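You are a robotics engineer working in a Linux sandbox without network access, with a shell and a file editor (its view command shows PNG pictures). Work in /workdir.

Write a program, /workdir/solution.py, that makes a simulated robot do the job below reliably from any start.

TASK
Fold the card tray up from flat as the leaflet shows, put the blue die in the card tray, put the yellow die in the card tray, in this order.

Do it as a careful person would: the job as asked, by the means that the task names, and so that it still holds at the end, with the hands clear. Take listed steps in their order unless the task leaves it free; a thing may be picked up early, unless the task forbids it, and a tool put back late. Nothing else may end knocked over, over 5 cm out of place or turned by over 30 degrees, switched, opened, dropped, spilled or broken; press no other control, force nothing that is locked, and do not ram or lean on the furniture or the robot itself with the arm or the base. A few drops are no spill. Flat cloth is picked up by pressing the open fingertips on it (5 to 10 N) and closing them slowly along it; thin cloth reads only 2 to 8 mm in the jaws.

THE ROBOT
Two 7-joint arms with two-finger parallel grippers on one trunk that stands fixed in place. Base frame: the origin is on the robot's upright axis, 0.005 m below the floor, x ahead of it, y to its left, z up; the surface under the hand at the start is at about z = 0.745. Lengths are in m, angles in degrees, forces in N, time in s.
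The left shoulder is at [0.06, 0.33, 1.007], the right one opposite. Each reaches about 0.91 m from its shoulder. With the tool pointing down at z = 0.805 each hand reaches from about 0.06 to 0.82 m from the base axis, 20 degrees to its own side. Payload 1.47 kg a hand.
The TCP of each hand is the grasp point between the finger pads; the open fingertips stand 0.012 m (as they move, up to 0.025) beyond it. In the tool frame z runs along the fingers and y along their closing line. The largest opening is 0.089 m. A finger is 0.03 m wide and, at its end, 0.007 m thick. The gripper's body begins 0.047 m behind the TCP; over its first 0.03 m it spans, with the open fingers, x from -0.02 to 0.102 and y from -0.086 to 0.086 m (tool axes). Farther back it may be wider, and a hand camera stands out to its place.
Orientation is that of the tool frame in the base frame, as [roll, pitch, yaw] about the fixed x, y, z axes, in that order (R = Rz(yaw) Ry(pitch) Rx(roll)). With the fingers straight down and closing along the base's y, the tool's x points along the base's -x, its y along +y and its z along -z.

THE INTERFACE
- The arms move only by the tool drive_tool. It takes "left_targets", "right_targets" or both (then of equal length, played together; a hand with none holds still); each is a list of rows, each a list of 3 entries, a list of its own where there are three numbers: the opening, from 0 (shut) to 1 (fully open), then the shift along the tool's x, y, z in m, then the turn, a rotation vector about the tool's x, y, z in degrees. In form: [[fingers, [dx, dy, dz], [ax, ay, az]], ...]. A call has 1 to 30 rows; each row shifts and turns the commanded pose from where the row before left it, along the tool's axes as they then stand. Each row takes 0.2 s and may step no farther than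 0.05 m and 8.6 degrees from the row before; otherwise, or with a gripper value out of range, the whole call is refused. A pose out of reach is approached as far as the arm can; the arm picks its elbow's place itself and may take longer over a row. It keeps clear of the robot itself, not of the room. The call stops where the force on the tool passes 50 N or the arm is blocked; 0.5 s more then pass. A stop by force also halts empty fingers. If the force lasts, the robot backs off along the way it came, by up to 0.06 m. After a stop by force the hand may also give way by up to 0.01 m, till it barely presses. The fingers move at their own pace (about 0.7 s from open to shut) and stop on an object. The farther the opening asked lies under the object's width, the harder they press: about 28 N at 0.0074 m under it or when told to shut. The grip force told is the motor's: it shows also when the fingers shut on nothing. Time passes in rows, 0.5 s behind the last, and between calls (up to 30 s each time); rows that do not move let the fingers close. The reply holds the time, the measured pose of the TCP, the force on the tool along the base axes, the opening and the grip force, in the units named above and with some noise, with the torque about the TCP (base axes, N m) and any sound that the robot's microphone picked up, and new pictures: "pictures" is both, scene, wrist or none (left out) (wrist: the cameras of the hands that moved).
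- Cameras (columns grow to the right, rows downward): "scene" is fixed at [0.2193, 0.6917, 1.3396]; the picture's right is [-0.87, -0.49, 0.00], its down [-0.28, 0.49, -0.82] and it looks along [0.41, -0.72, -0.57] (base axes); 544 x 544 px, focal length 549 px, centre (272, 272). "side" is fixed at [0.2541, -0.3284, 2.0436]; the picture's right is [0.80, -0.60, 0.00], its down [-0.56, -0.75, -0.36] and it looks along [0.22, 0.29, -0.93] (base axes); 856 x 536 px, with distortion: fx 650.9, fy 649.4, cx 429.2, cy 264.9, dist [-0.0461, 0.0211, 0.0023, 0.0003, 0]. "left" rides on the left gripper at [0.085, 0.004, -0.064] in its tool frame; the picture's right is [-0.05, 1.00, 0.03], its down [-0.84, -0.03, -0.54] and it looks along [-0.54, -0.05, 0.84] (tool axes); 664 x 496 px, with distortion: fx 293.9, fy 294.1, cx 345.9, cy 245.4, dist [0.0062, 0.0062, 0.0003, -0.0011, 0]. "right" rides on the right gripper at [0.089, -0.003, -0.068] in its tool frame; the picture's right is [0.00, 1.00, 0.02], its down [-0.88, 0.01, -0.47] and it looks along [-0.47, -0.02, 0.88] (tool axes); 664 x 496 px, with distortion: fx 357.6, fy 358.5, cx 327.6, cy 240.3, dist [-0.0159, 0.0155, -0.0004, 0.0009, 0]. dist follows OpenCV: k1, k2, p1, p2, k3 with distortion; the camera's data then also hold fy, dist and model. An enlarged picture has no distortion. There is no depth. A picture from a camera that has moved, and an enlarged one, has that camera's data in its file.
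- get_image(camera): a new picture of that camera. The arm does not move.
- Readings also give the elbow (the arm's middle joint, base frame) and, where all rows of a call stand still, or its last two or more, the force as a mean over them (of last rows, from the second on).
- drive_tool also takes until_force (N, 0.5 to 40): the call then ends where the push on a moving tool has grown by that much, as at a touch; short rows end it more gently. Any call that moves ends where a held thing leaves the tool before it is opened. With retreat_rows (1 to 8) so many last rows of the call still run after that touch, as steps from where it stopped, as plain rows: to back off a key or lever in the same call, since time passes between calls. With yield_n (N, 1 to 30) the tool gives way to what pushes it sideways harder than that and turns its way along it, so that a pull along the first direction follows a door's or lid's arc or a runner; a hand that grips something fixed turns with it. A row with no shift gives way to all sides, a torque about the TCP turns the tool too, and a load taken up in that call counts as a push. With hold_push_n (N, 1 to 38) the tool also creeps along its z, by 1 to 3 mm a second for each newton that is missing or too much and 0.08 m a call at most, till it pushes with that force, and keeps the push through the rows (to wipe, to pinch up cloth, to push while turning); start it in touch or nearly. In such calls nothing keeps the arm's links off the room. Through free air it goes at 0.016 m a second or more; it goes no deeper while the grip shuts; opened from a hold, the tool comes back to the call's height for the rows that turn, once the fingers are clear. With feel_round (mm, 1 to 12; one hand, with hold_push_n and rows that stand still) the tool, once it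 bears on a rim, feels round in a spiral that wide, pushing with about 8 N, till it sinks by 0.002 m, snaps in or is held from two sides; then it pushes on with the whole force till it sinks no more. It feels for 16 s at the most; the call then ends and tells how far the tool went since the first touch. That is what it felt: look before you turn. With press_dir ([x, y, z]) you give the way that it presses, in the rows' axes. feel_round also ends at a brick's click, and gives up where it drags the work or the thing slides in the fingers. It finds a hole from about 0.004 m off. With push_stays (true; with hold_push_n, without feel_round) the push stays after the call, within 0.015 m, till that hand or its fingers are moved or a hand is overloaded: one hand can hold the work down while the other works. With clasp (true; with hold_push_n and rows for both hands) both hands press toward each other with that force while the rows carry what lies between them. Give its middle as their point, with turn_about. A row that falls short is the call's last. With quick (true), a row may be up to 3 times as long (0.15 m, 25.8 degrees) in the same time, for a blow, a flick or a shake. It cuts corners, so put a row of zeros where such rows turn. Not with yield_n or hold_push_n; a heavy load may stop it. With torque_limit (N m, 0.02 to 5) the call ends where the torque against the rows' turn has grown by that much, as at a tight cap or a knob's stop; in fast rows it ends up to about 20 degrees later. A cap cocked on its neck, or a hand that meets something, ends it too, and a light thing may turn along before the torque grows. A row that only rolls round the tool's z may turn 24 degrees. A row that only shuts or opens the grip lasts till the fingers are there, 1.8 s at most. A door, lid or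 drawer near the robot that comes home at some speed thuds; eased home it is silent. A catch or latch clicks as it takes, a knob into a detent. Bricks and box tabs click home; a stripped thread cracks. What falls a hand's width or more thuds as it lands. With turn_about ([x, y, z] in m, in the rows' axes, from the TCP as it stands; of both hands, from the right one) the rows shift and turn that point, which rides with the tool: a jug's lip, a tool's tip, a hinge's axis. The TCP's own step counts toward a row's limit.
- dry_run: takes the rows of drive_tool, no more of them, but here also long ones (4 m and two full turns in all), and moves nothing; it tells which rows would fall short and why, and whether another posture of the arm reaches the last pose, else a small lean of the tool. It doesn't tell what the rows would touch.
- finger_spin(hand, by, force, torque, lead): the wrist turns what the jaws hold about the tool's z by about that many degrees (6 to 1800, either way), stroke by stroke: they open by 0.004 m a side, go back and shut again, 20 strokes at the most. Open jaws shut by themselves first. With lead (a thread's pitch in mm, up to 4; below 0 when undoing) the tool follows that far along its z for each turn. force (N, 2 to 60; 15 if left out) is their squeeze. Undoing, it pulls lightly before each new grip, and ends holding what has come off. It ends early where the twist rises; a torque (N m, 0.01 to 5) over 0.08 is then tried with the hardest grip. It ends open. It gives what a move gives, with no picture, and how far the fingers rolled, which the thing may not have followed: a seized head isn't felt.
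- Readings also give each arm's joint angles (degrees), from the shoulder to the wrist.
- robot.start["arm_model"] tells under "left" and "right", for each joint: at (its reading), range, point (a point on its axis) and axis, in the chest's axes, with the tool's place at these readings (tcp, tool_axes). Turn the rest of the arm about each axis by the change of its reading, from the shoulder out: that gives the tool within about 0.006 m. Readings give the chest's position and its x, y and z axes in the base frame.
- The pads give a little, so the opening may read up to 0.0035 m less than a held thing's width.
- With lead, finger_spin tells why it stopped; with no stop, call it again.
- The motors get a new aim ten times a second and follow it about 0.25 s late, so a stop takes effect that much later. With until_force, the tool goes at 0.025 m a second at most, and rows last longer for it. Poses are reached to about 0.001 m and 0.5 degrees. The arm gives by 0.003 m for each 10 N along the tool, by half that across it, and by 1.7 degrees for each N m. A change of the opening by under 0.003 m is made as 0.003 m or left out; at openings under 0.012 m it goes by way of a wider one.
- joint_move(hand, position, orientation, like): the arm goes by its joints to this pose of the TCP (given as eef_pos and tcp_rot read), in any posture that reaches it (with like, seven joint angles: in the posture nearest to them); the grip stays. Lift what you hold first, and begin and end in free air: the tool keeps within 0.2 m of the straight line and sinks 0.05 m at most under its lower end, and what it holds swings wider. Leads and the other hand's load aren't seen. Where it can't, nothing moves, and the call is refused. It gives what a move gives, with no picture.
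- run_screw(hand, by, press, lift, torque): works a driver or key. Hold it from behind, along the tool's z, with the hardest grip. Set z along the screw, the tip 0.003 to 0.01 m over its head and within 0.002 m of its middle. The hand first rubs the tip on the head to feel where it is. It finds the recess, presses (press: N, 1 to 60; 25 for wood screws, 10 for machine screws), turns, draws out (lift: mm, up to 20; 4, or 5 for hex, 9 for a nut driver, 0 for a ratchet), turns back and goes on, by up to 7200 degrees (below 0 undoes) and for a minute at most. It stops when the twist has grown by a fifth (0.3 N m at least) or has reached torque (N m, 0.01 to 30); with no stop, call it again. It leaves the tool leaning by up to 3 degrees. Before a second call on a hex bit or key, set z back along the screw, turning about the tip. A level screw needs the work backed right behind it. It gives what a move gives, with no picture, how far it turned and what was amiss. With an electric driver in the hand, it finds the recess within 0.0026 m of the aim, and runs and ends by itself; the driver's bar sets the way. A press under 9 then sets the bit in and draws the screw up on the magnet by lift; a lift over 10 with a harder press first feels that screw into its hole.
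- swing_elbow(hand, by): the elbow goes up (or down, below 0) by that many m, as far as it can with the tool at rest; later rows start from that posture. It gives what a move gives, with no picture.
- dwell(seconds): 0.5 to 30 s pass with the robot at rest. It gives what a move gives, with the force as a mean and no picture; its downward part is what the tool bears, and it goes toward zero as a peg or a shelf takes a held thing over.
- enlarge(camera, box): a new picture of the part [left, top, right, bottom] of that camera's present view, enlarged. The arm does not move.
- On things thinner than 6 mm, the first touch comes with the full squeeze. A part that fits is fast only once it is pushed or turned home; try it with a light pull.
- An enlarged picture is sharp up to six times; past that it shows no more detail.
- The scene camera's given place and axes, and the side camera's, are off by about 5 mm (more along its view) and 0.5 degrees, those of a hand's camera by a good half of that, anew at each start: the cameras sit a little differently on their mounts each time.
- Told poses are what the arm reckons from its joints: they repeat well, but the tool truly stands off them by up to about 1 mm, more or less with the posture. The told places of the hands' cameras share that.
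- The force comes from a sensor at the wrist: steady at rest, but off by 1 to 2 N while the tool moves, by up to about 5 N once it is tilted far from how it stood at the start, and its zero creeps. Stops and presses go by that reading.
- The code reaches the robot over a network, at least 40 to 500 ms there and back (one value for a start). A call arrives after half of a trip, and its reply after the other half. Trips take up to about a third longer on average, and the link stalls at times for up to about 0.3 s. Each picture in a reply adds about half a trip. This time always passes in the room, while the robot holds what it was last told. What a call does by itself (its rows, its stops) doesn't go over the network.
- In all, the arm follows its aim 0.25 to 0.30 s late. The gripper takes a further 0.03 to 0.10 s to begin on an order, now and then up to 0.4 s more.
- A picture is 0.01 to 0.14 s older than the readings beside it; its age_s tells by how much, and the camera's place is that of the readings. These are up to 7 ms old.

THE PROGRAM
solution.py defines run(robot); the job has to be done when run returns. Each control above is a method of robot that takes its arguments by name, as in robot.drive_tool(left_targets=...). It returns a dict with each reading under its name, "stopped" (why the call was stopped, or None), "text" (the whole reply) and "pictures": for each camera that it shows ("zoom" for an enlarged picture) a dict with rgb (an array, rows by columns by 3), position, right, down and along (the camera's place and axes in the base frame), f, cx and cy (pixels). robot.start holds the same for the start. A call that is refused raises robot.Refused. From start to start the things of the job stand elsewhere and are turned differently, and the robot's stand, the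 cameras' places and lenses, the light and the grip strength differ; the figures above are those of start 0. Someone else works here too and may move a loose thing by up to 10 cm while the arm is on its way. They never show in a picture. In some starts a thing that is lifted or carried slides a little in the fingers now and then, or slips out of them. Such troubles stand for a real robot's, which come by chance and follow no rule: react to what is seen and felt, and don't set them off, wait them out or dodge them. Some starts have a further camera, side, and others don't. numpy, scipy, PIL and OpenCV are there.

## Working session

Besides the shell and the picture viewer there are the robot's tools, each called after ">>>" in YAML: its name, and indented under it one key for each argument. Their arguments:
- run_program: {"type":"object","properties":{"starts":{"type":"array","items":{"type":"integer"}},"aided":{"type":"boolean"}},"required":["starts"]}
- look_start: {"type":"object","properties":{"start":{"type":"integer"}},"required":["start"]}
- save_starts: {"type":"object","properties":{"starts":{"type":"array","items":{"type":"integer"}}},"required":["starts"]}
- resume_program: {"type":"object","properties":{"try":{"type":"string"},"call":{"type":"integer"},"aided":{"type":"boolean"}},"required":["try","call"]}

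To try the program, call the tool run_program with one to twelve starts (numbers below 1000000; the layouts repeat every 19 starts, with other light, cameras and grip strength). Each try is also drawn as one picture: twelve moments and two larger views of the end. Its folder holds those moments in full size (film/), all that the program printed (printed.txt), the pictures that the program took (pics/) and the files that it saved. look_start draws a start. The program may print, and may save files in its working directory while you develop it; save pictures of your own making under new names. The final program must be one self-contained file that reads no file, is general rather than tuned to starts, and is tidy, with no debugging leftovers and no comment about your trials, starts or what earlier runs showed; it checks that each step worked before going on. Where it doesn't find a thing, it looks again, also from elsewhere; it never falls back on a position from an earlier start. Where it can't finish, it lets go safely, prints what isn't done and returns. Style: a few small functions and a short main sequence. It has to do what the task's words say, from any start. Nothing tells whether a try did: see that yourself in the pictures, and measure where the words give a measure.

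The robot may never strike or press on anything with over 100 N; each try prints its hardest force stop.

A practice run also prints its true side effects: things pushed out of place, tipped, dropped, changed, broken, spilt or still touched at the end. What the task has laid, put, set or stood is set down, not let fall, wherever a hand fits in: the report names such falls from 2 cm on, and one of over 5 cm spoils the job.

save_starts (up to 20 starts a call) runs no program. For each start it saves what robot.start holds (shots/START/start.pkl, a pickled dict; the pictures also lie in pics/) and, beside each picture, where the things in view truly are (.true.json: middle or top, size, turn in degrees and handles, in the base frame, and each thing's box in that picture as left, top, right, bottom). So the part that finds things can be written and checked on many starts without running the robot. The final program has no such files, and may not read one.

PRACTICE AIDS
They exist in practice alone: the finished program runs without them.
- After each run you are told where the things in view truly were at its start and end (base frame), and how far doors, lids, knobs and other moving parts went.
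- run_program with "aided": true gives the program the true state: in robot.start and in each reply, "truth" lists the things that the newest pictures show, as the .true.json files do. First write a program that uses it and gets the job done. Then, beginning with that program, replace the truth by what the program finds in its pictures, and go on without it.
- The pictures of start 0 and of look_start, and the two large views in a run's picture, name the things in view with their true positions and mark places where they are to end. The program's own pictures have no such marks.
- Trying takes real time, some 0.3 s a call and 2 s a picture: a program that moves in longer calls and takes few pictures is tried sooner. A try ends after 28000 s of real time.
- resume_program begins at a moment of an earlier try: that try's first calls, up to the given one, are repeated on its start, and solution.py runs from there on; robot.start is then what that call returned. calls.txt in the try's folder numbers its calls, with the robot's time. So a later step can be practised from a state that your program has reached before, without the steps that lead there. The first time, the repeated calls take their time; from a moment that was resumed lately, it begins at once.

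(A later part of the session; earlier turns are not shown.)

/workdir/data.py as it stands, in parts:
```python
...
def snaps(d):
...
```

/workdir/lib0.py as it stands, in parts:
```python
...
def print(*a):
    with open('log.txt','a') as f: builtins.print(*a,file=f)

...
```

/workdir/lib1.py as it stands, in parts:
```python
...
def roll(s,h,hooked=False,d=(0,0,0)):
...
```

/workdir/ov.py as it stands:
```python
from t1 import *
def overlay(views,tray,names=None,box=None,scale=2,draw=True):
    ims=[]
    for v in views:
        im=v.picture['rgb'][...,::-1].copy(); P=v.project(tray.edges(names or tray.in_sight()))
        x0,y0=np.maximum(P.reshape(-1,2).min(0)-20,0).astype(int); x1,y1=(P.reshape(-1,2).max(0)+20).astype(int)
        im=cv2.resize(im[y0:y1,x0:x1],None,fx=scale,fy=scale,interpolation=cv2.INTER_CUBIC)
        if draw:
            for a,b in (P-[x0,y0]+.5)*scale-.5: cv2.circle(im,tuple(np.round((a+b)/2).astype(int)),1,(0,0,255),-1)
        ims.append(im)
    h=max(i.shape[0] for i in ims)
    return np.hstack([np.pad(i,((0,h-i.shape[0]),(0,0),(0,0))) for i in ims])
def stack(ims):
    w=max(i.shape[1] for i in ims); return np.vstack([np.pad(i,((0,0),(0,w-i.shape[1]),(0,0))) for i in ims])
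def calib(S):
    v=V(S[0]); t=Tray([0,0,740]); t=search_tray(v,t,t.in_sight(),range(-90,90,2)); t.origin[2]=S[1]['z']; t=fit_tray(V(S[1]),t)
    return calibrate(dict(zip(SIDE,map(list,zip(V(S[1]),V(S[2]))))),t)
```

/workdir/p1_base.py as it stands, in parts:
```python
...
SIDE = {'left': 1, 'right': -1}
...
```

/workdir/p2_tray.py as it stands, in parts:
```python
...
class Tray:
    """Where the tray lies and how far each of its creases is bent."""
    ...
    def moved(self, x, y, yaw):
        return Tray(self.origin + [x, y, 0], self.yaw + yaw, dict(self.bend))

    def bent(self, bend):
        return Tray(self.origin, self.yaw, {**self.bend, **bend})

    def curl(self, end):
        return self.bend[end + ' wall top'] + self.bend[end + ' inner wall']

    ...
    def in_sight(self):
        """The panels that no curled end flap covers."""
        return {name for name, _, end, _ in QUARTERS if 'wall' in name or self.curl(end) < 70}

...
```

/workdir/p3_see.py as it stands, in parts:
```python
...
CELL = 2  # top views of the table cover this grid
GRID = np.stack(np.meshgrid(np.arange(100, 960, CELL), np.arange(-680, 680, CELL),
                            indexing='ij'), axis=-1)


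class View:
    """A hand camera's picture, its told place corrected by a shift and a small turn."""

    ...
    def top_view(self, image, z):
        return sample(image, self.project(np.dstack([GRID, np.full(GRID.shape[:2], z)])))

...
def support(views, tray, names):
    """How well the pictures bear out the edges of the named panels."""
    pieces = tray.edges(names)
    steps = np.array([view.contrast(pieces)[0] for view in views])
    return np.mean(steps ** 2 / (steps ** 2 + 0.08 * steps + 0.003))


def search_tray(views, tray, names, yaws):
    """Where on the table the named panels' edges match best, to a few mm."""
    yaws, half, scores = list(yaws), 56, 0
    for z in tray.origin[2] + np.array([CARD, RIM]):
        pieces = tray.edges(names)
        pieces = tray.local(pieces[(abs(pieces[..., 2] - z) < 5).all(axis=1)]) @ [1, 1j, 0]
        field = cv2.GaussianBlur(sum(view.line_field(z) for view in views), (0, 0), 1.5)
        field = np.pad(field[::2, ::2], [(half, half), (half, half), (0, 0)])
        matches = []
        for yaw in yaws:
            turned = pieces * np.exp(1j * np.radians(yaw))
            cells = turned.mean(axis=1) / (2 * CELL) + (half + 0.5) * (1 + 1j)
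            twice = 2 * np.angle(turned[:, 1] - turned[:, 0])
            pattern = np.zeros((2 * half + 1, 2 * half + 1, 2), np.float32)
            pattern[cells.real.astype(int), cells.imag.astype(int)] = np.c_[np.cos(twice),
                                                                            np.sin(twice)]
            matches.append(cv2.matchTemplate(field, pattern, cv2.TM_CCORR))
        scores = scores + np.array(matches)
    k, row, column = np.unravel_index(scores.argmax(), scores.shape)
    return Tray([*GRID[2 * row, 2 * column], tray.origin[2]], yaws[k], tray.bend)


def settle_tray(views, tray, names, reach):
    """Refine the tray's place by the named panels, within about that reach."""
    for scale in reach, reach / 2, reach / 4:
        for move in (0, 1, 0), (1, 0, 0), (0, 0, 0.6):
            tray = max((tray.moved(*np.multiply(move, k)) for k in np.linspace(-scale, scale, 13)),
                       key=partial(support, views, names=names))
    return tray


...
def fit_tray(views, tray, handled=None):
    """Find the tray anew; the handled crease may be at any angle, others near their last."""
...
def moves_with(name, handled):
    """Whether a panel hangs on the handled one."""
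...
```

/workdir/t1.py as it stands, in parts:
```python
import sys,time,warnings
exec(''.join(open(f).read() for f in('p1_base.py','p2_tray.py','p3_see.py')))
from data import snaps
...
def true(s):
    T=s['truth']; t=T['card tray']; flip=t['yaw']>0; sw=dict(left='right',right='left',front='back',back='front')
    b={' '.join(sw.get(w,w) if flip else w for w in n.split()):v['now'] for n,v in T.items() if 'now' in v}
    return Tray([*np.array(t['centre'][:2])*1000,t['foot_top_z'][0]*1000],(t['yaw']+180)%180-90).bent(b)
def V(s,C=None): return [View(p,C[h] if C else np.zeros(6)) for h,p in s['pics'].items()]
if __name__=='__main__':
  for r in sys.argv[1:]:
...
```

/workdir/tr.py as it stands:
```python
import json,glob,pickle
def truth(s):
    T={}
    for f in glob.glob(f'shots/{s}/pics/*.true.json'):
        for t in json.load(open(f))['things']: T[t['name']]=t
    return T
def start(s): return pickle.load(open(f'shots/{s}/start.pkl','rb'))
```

View /workdir/pics/o1.png

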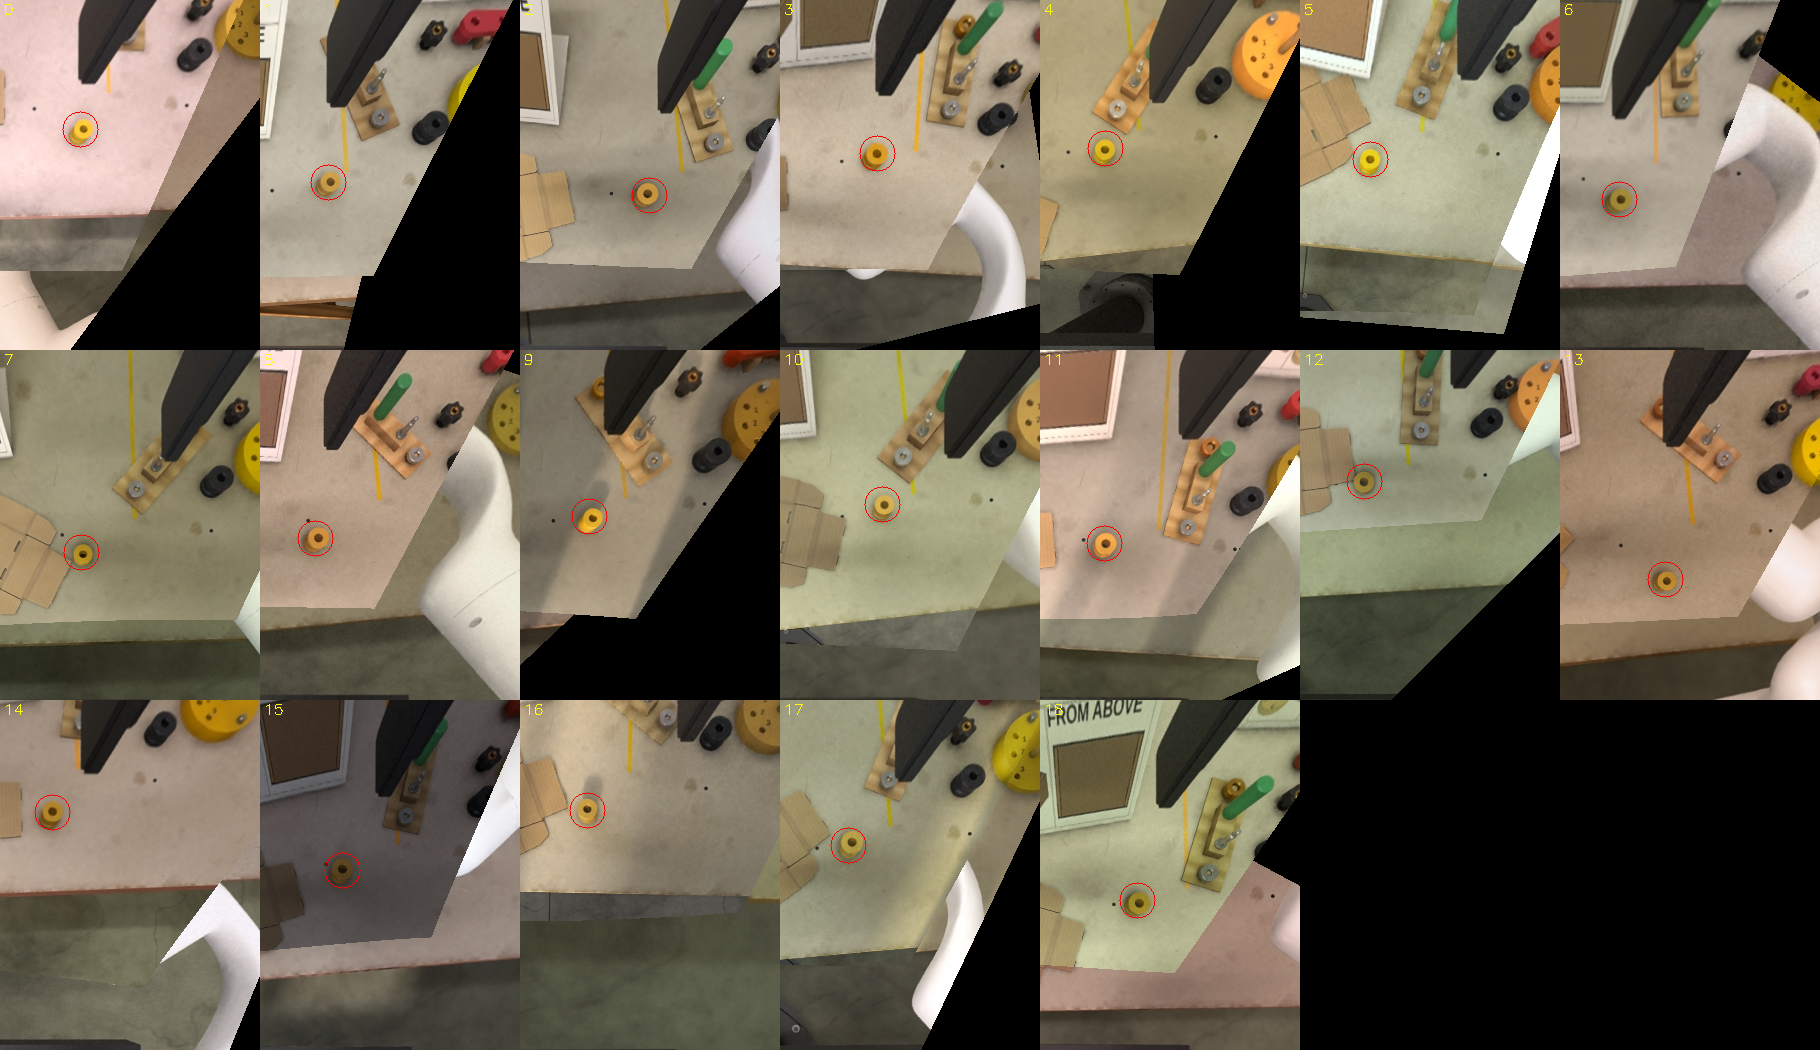

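```bash
cd /workdir && python - <<'E'
s=open('p3_see.py').read()
s=s.rstrip('\n')+'''


def find_die(views, name, near):
    """The die nearest to a point of the table: a patch of its size and tint, or None."""
    width, tint = DICE[name]
    found = []
    for view in views:
        top = cv2.GaussianBlur(view.top_view(view.colour, near[2] + DIE_TOP) @ tint, (0, 0), 0.7)
        score = ring(top, 0.28 * width)[3] - ring(top, 0.5 * width + 13)[-4]
        count, patches = cv2.connectedComponents(np.uint8(score > 0.2))
        for inside in (patches == k for k in range(1, count)):
            if inside.sum() > 12 and score[inside].max() > 0.3:
                found.append([*np.average(GRID[inside], 0, score[inside] - 0.2), near[2]])
    return min(np.array(found), key=lambda place: np.linalg.norm(place - near), default=None)


def ring(top, radius):
    """For each cell of a top view, its values on a circle round it, sorted."""
    steps = np.round(radius / CELL * np.exp(2j * np.pi * np.arange(16) / 16))
    return np.sort([np.roll(top, (int(s.real), int(s.imag)), (0, 1)) for s in steps], axis=0)

'''
s=s.replace('''                            indexing='ij'), axis=-1)
''','''                            indexing='ij'), axis=-1)
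# Each die's rough width and its tint, as weights of log red, green and blue.
DICE = {'blue': (54, (-1, 0, 1)), 'yellow': (40, (0.5, 0.5, -1))}
DIE_TOP = 20
''')
open('p3_see.py','w').write(s)
E
cat > t3.py <<'E'
from ov import *
from tr import *
def cands(view,name,z):
    width,tint=DICE[name]; top = cv2.GaussianBlur(view.top_view(view.colour, z + DIE_TOP) @ tint, (0, 0), 0.7)
    score = ring(top, 0.28 * width)[3] - ring(top, 0.5 * width + 13)[-4]
    count, patches = cv2.connectedComponents(np.uint8(score > 0.2))
    return [(np.average(GRID[i],0,score[i]-.2),int(i.sum()),score[i].max()) for i in (patches==k for k in range(1,count)) if i.sum()>4]
def rep(views,T,z):
    o=[]
    for n in DICE:
        c=np.array(T[n+' die']['centre'][:2])*1000
        for v in views:
            for p,a,m in cands(v,n,z): o.append('%s%s %.0f,%.0f a%d %.2f'%('' if np.linalg.norm(p-c)<20 else 'X',n[0],*(p-c),a,m))
    return ' | '.join(o)
if __name__=='__main__':
  if len(sys.argv)<2:
    for s in range(19):
        S=start(s); T=truth(s); print(s,rep([View(S['pictures'][h],np.zeros(6)) for h in SIDE],T,T['card tray']['foot_top_z'][0]*1000))
  for r in sys.argv[1:]:
    S=snaps(r)
    for s in S[:1]+S[-7:]: print(r,s['tag'],s['call'],rep(V(s),s['truth'],S[1]['z']))
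E
python t3.py; python t3.py 034_start2 034_start14
```

```text
0 b -6,-2 a190 0.99 | Xy -202,595 a12 0.21 | y -11,15 a200 1.48 | Xy 329,-70 a10 0.29 | y -6,0 a150 1.17
1 b 2,-2 a157 0.97 | y -4,2 a124 0.66 | Xy 415,-289 a24 0.29
2 b 4,-4 a125 0.99 | Xy 320,578 a9 0.25 | y 1,7 a134 0.70
3 b -4,2 a195 1.12 | y -5,6 a155 1.25 | Xy 251,-169 a60 0.60 | Xy 369,-263 a7 0.27
4 b -4,-5 a173 0.93 | Xb 182,-596 a15 0.35 | Xb 182,-596 a5 0.37 | Xb 237,-795 a14 0.21 | Xy -13,16 a92 0.94 | y -8,4 a150 1.26 | Xy 72,11 a6 0.30
5 b -4,7 a134 0.91 | Xb 69,-885 a16 0.21 | Xb 77,-701 a13 0.41 | Xy -167,277 a39 0.44 | y -5,2 a155 1.64 | Xy 113,-67 a8 0.30 | Xy 297,-135 a31 0.33
6 b -4,-4 a180 0.81 | y -3,3 a147 0.74
7 b -1,0 a180 0.94 | Xb 119,-879 a92 0.27 | y -6,-2 a107 1.05 | Xy 229,-237 a28 0.26 | Xy 335,358 a48 0.36
8 b -4,-1 a165 0.84 | y -3,-1 a139 0.70 | Xy 445,-261 a10 0.27
9 b -4,-2 a158 0.82 | Xy 255,-12 a113 0.76 | y -9,-0 a153 1.09 | Xy 249,-15 a25 0.46 | Xy 319,-285 a26 0.30
10 b -2,-6 a176 0.94 | Xb 198,-701 a5 0.27 | Xb 220,-896 a25 0.23 | y -7,-0 a133 0.59
11 b -6,-4 a170 1.03 | Xy 238,187 a24 0.26 | y -4,1 a132 0.72 | Xy 190,-206 a23 0.33
12 b 3,-6 a187 0.89 | Xb 154,-858 a45 0.24 | y -2,1 a84 0.63
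13 b 10,-2 a6 0.58 | Xb 249,-838 a87 0.27 | y -4,2 a123 0.81 | Xy 318,25 a26 0.30
14 b -7,2 a216 0.76 | Xy -217,333 a5 0.24 | y -6,3 a153 0.97 | Xy 231,-380 a13 0.27
15 b -6,0 a172 0.92 | y -2,2 a138 0.66 | Xy 211,442 a5 0.21
16 b -5,-4 a214 0.82 | Xb 157,-470 a50 0.31 | y -2,1 a123 0.60 | Xy 288,-30 a45 0.44
17 b -8,-6 a188 0.96 | Xb 249,-846 a35 0.23 | y -9,1 a148 0.62 | y 2,-3 a134 0.59
18 b 4,-3 a151 0.85 | Xb 270,-810 a14 0.27 | y -7,1 a144 0.91 | Xy 221,-188 a72 0.56 | Xy 395,-260 a13 0.27 | Xy 457,544 a12 0.25
034_start2 survey 4 b 3,0 a149 0.61 | y 5,5 a131 0.69
034_start2 look 303 b 1,-8 a114 1.01
034_start2 look 341 b 1,-8 a114 1.02
034_start2 look 379 b 1,-8 a96 1.01
034_start2 blue 382 b 2,1 a142 0.62
034_start2 look 394 b 2,0 a157 0.95 | b 3,-2 a165 1.08
034_start2 yellow 397 y 5,-1 a66 0.39
034_start2 look 408 b 2,1 a159 0.95 | b 3,-2 a166 1.08 | y 4,4 a134 0.75
034_start14 survey 4 b -0,-4 a166 0.91 | y 1,-0 a133 0.95
034_start14 look 280 y 1,2 a157 1.06
034_start14 look 319 y 1,2 a155 1.05
034_start14 look 361 y 0,2 a156 1.07
034_start14 blue 364 b 1,2 a106 0.62
034_start14 look 376 b 1,2 a147 0.83 | b 3,1 a172 1.08 | y 1,2 a155 1.07
034_start14 yellow 379 y 3,0 a70 0.53
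034_start14 look 391 b 1,2 a144 0.84 | b 3,1 a169 1.07 | y 1,6 a104 0.53 | y 4,2 a66 0.31
```

```bash
cd /workdir && cat > t4.py <<'E'
from ov import *
for r in sys.argv[1:]:
    S=snaps(r); C=calib(S)
    for s in S[3:]:
        T=true(s)
        if s['tag']!='look' or T.bend['left outer wall']<10: continue
        v=V(s,C); o=[]
        for e in SIDE:
            n=e+' outer wall'; names={x for x in T.bend if moves_with(x,n)}
            t=fit_tray(v,T,n); c=t.bent({n:89.5,e+' wall top':88,e+' inner wall':92})
            o.append('%s true %.0f/%.0f open %.0f/%.0f %.2f closed %.2f'%(e[0],T.bend[n],T.curl(e),t.bend[n],t.curl(e),support(v,t,names),support(v,c,names)))
        print(r[4:],s['call'],' | '.join(o),'wrong',*['%.2f'%support(v,settle_tray(v,T.moved(*m),T.in_sight(),4),T.in_sight()) for m in((15,0,0),(0,30,0),(50,50,20))])
E
python t4.py 034_start2 034_start14
```

```text
start2 224 l true 48/6 open 48/5 0.39 closed 0.29 | r true 0/-0 open 0/0 0.32 closed 0.23 wrong 0.20 0.28 0.05
start2 233 l true 48/6 open 45/10 0.37 closed 0.34 | r true 0/-0 open 0/0 0.30 closed 0.25 wrong 0.21 0.30 0.05
start2 259 l true 48/6 open 45/10 0.37 closed 0.34 | r true 48/10 open 48/10 0.33 closed 0.21 wrong 0.21 0.28 0.05
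start2 274 l true 48/6 open 48/5 0.38 closed 0.37 | r true 48/10 open 45/15 0.32 closed 0.23 wrong 0.24 0.29 0.05
start2 303 l true 52/91 open 57/75 0.28 closed 0.29 | r true 48/10 open 51/0 0.33 closed 0.28 wrong 0.21 0.35 0.06
start2 341 l true 89/179 open 42/105 0.20 closed 0.30 | r true 48/10 open 51/0 0.35 closed 0.27 wrong 0.24 0.31 0.04
start2 379 l true 90/179 open 69/95 0.24 closed 0.41 | r true 90/179 open 48/95 0.17 closed 0.31 wrong 0.28 0.32 0.03
start2 394 l true 90/179 open 69/110 0.24 closed 0.47 | r true 90/179 open 48/95 0.19 closed 0.36 wrong 0.29 0.34 0.05
start2 408 l true 90/179 open 69/110 0.24 closed 0.46 | r true 90/179 open 51/90 0.19 closed 0.32 wrong 0.29 0.34 0.05
start14 228 l true 48/9 open 51/0 0.34 closed 0.23 | r true 0/-0 open 0/0 0.33 closed 0.27 wrong 0.23 0.26 0.05
start14 237 l true 48/9 open 45/10 0.38 closed 0.26 | r true 0/0 open 0/0 0.34 closed 0.31 wrong 0.21 0.28 0.04
start14 264 l true 48/9 open 45/10 0.38 closed 0.25 | r true 48/4 open 45/10 0.34 closed 0.35 wrong 0.21 0.28 0.04
start14 280 l true 48/9 open 45/10 0.37 closed 0.25 | r true 47/4 open 45/5 0.38 closed 0.35 wrong 0.22 0.28 0.04
start14 319 l true 90/179 open 69/110 0.18 closed 0.27 | r true 47/4 open 45/10 0.33 closed 0.35 wrong 0.23 0.30 0.03
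start14 361 l true 90/179 open 51/90 0.18 closed 0.21 | r true 90/179 open 69/80 0.26 closed 0.44 wrong 0.26 0.34 0.03
start14 376 l true 90/179 open 51/90 0.17 closed 0.24 | r true 90/179 open 60/85 0.24 closed 0.48 wrong 0.27 0.34 0.04
start14 391 l true 90/179 open 48/95 0.18 closed 0.31 | r true 90/179 open 63/80 0.26 closed 0.50 wrong 0.28 0.36 0.07
```

```bash
cd /workdir && python - <<'E'
from tr import *
for s in range(19):
    for n,t in truth(s).items():
        if n in('forming die','roller pin'): print(s,n,t['centre'],t['size'])
E
cat > t5.py <<'E'
from ov import *
import inspect
src=open('p3_see.py').read(); src=src[src.index('def search_tray'):src.index('def settle_tray')]
src=src.replace("yaws, half, scores = list(yaws), 56, 0","yaws, half, scores, n = list(yaws), 56, 0, 0").replace("        matches = []","        matches = []; n+=len(pieces)").replace("    return Tray(","    m=scores.max(0)/n/len(views); b=m.max(); m[max(0,row-60):row+60,max(0,column-70):column+70]=0; return '%.2f/%.2f'%(b,m.max())\n    return Tray(")
exec(src)
for r in sys.argv[1:]:
    S=snaps(r); o=[]
    for s in S[:3]+[s for s in S[4::2] if s['tag']=='look']:
        T=true(s)
        if s['tag']=='survey': T.origin[2]=740
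        t0=time.time(); o.append(search_tray(V(s),T,T.in_sight(),np.arange(-90,90,1.5)))
    print(r,*o,time.time()-t0)
E
python t5.py 034_start2 034_start8 034_start13 034_start14
```

```text
7 roller pin [0.632, -0.473, 0.766] [0.022, 0.022, 0.047]
12 roller pin [0.758, -0.411, 0.755] [0.021, 0.021, 0.045]
16 roller pin [0.862, -0.417, 0.76] [0.021, 0.021, 0.045]
16 forming die [0.794, -0.555, 0.746] [0.048, 0.048, 0.023]
034_start2 0.40/0.16 0.45/0.13 0.58/0.15 0.47/0.13 0.51/0.13 0.52/0.12 0.54/0.12 0.51/0.12 0.53/0.11 0.55/0.13 0.61/0.21 0.64/0.17 0.66/0.18 0.66/0.19 1.4965107440948486
034_start8 0.36/0.15 0.39/0.13 0.44/0.16 0.40/0.10 0.38/0.09 0.39/0.09 1.5436487197875977
034_start13 0.42/0.13 0.48/0.12 0.56/0.15 0.46/0.13 0.42/0.16 0.47/0.14 0.53/0.15 0.48/0.11 0.49/0.14 0.48/0.14 1.5956523418426514
034_start14 0.35/0.15 0.43/0.11 0.58/0.13 0.45/0.14 0.51/0.14 0.50/0.13 0.52/0.10 0.46/0.09 0.48/0.09 0.55/0.12 0.61/0.13 1.4991824626922607
```

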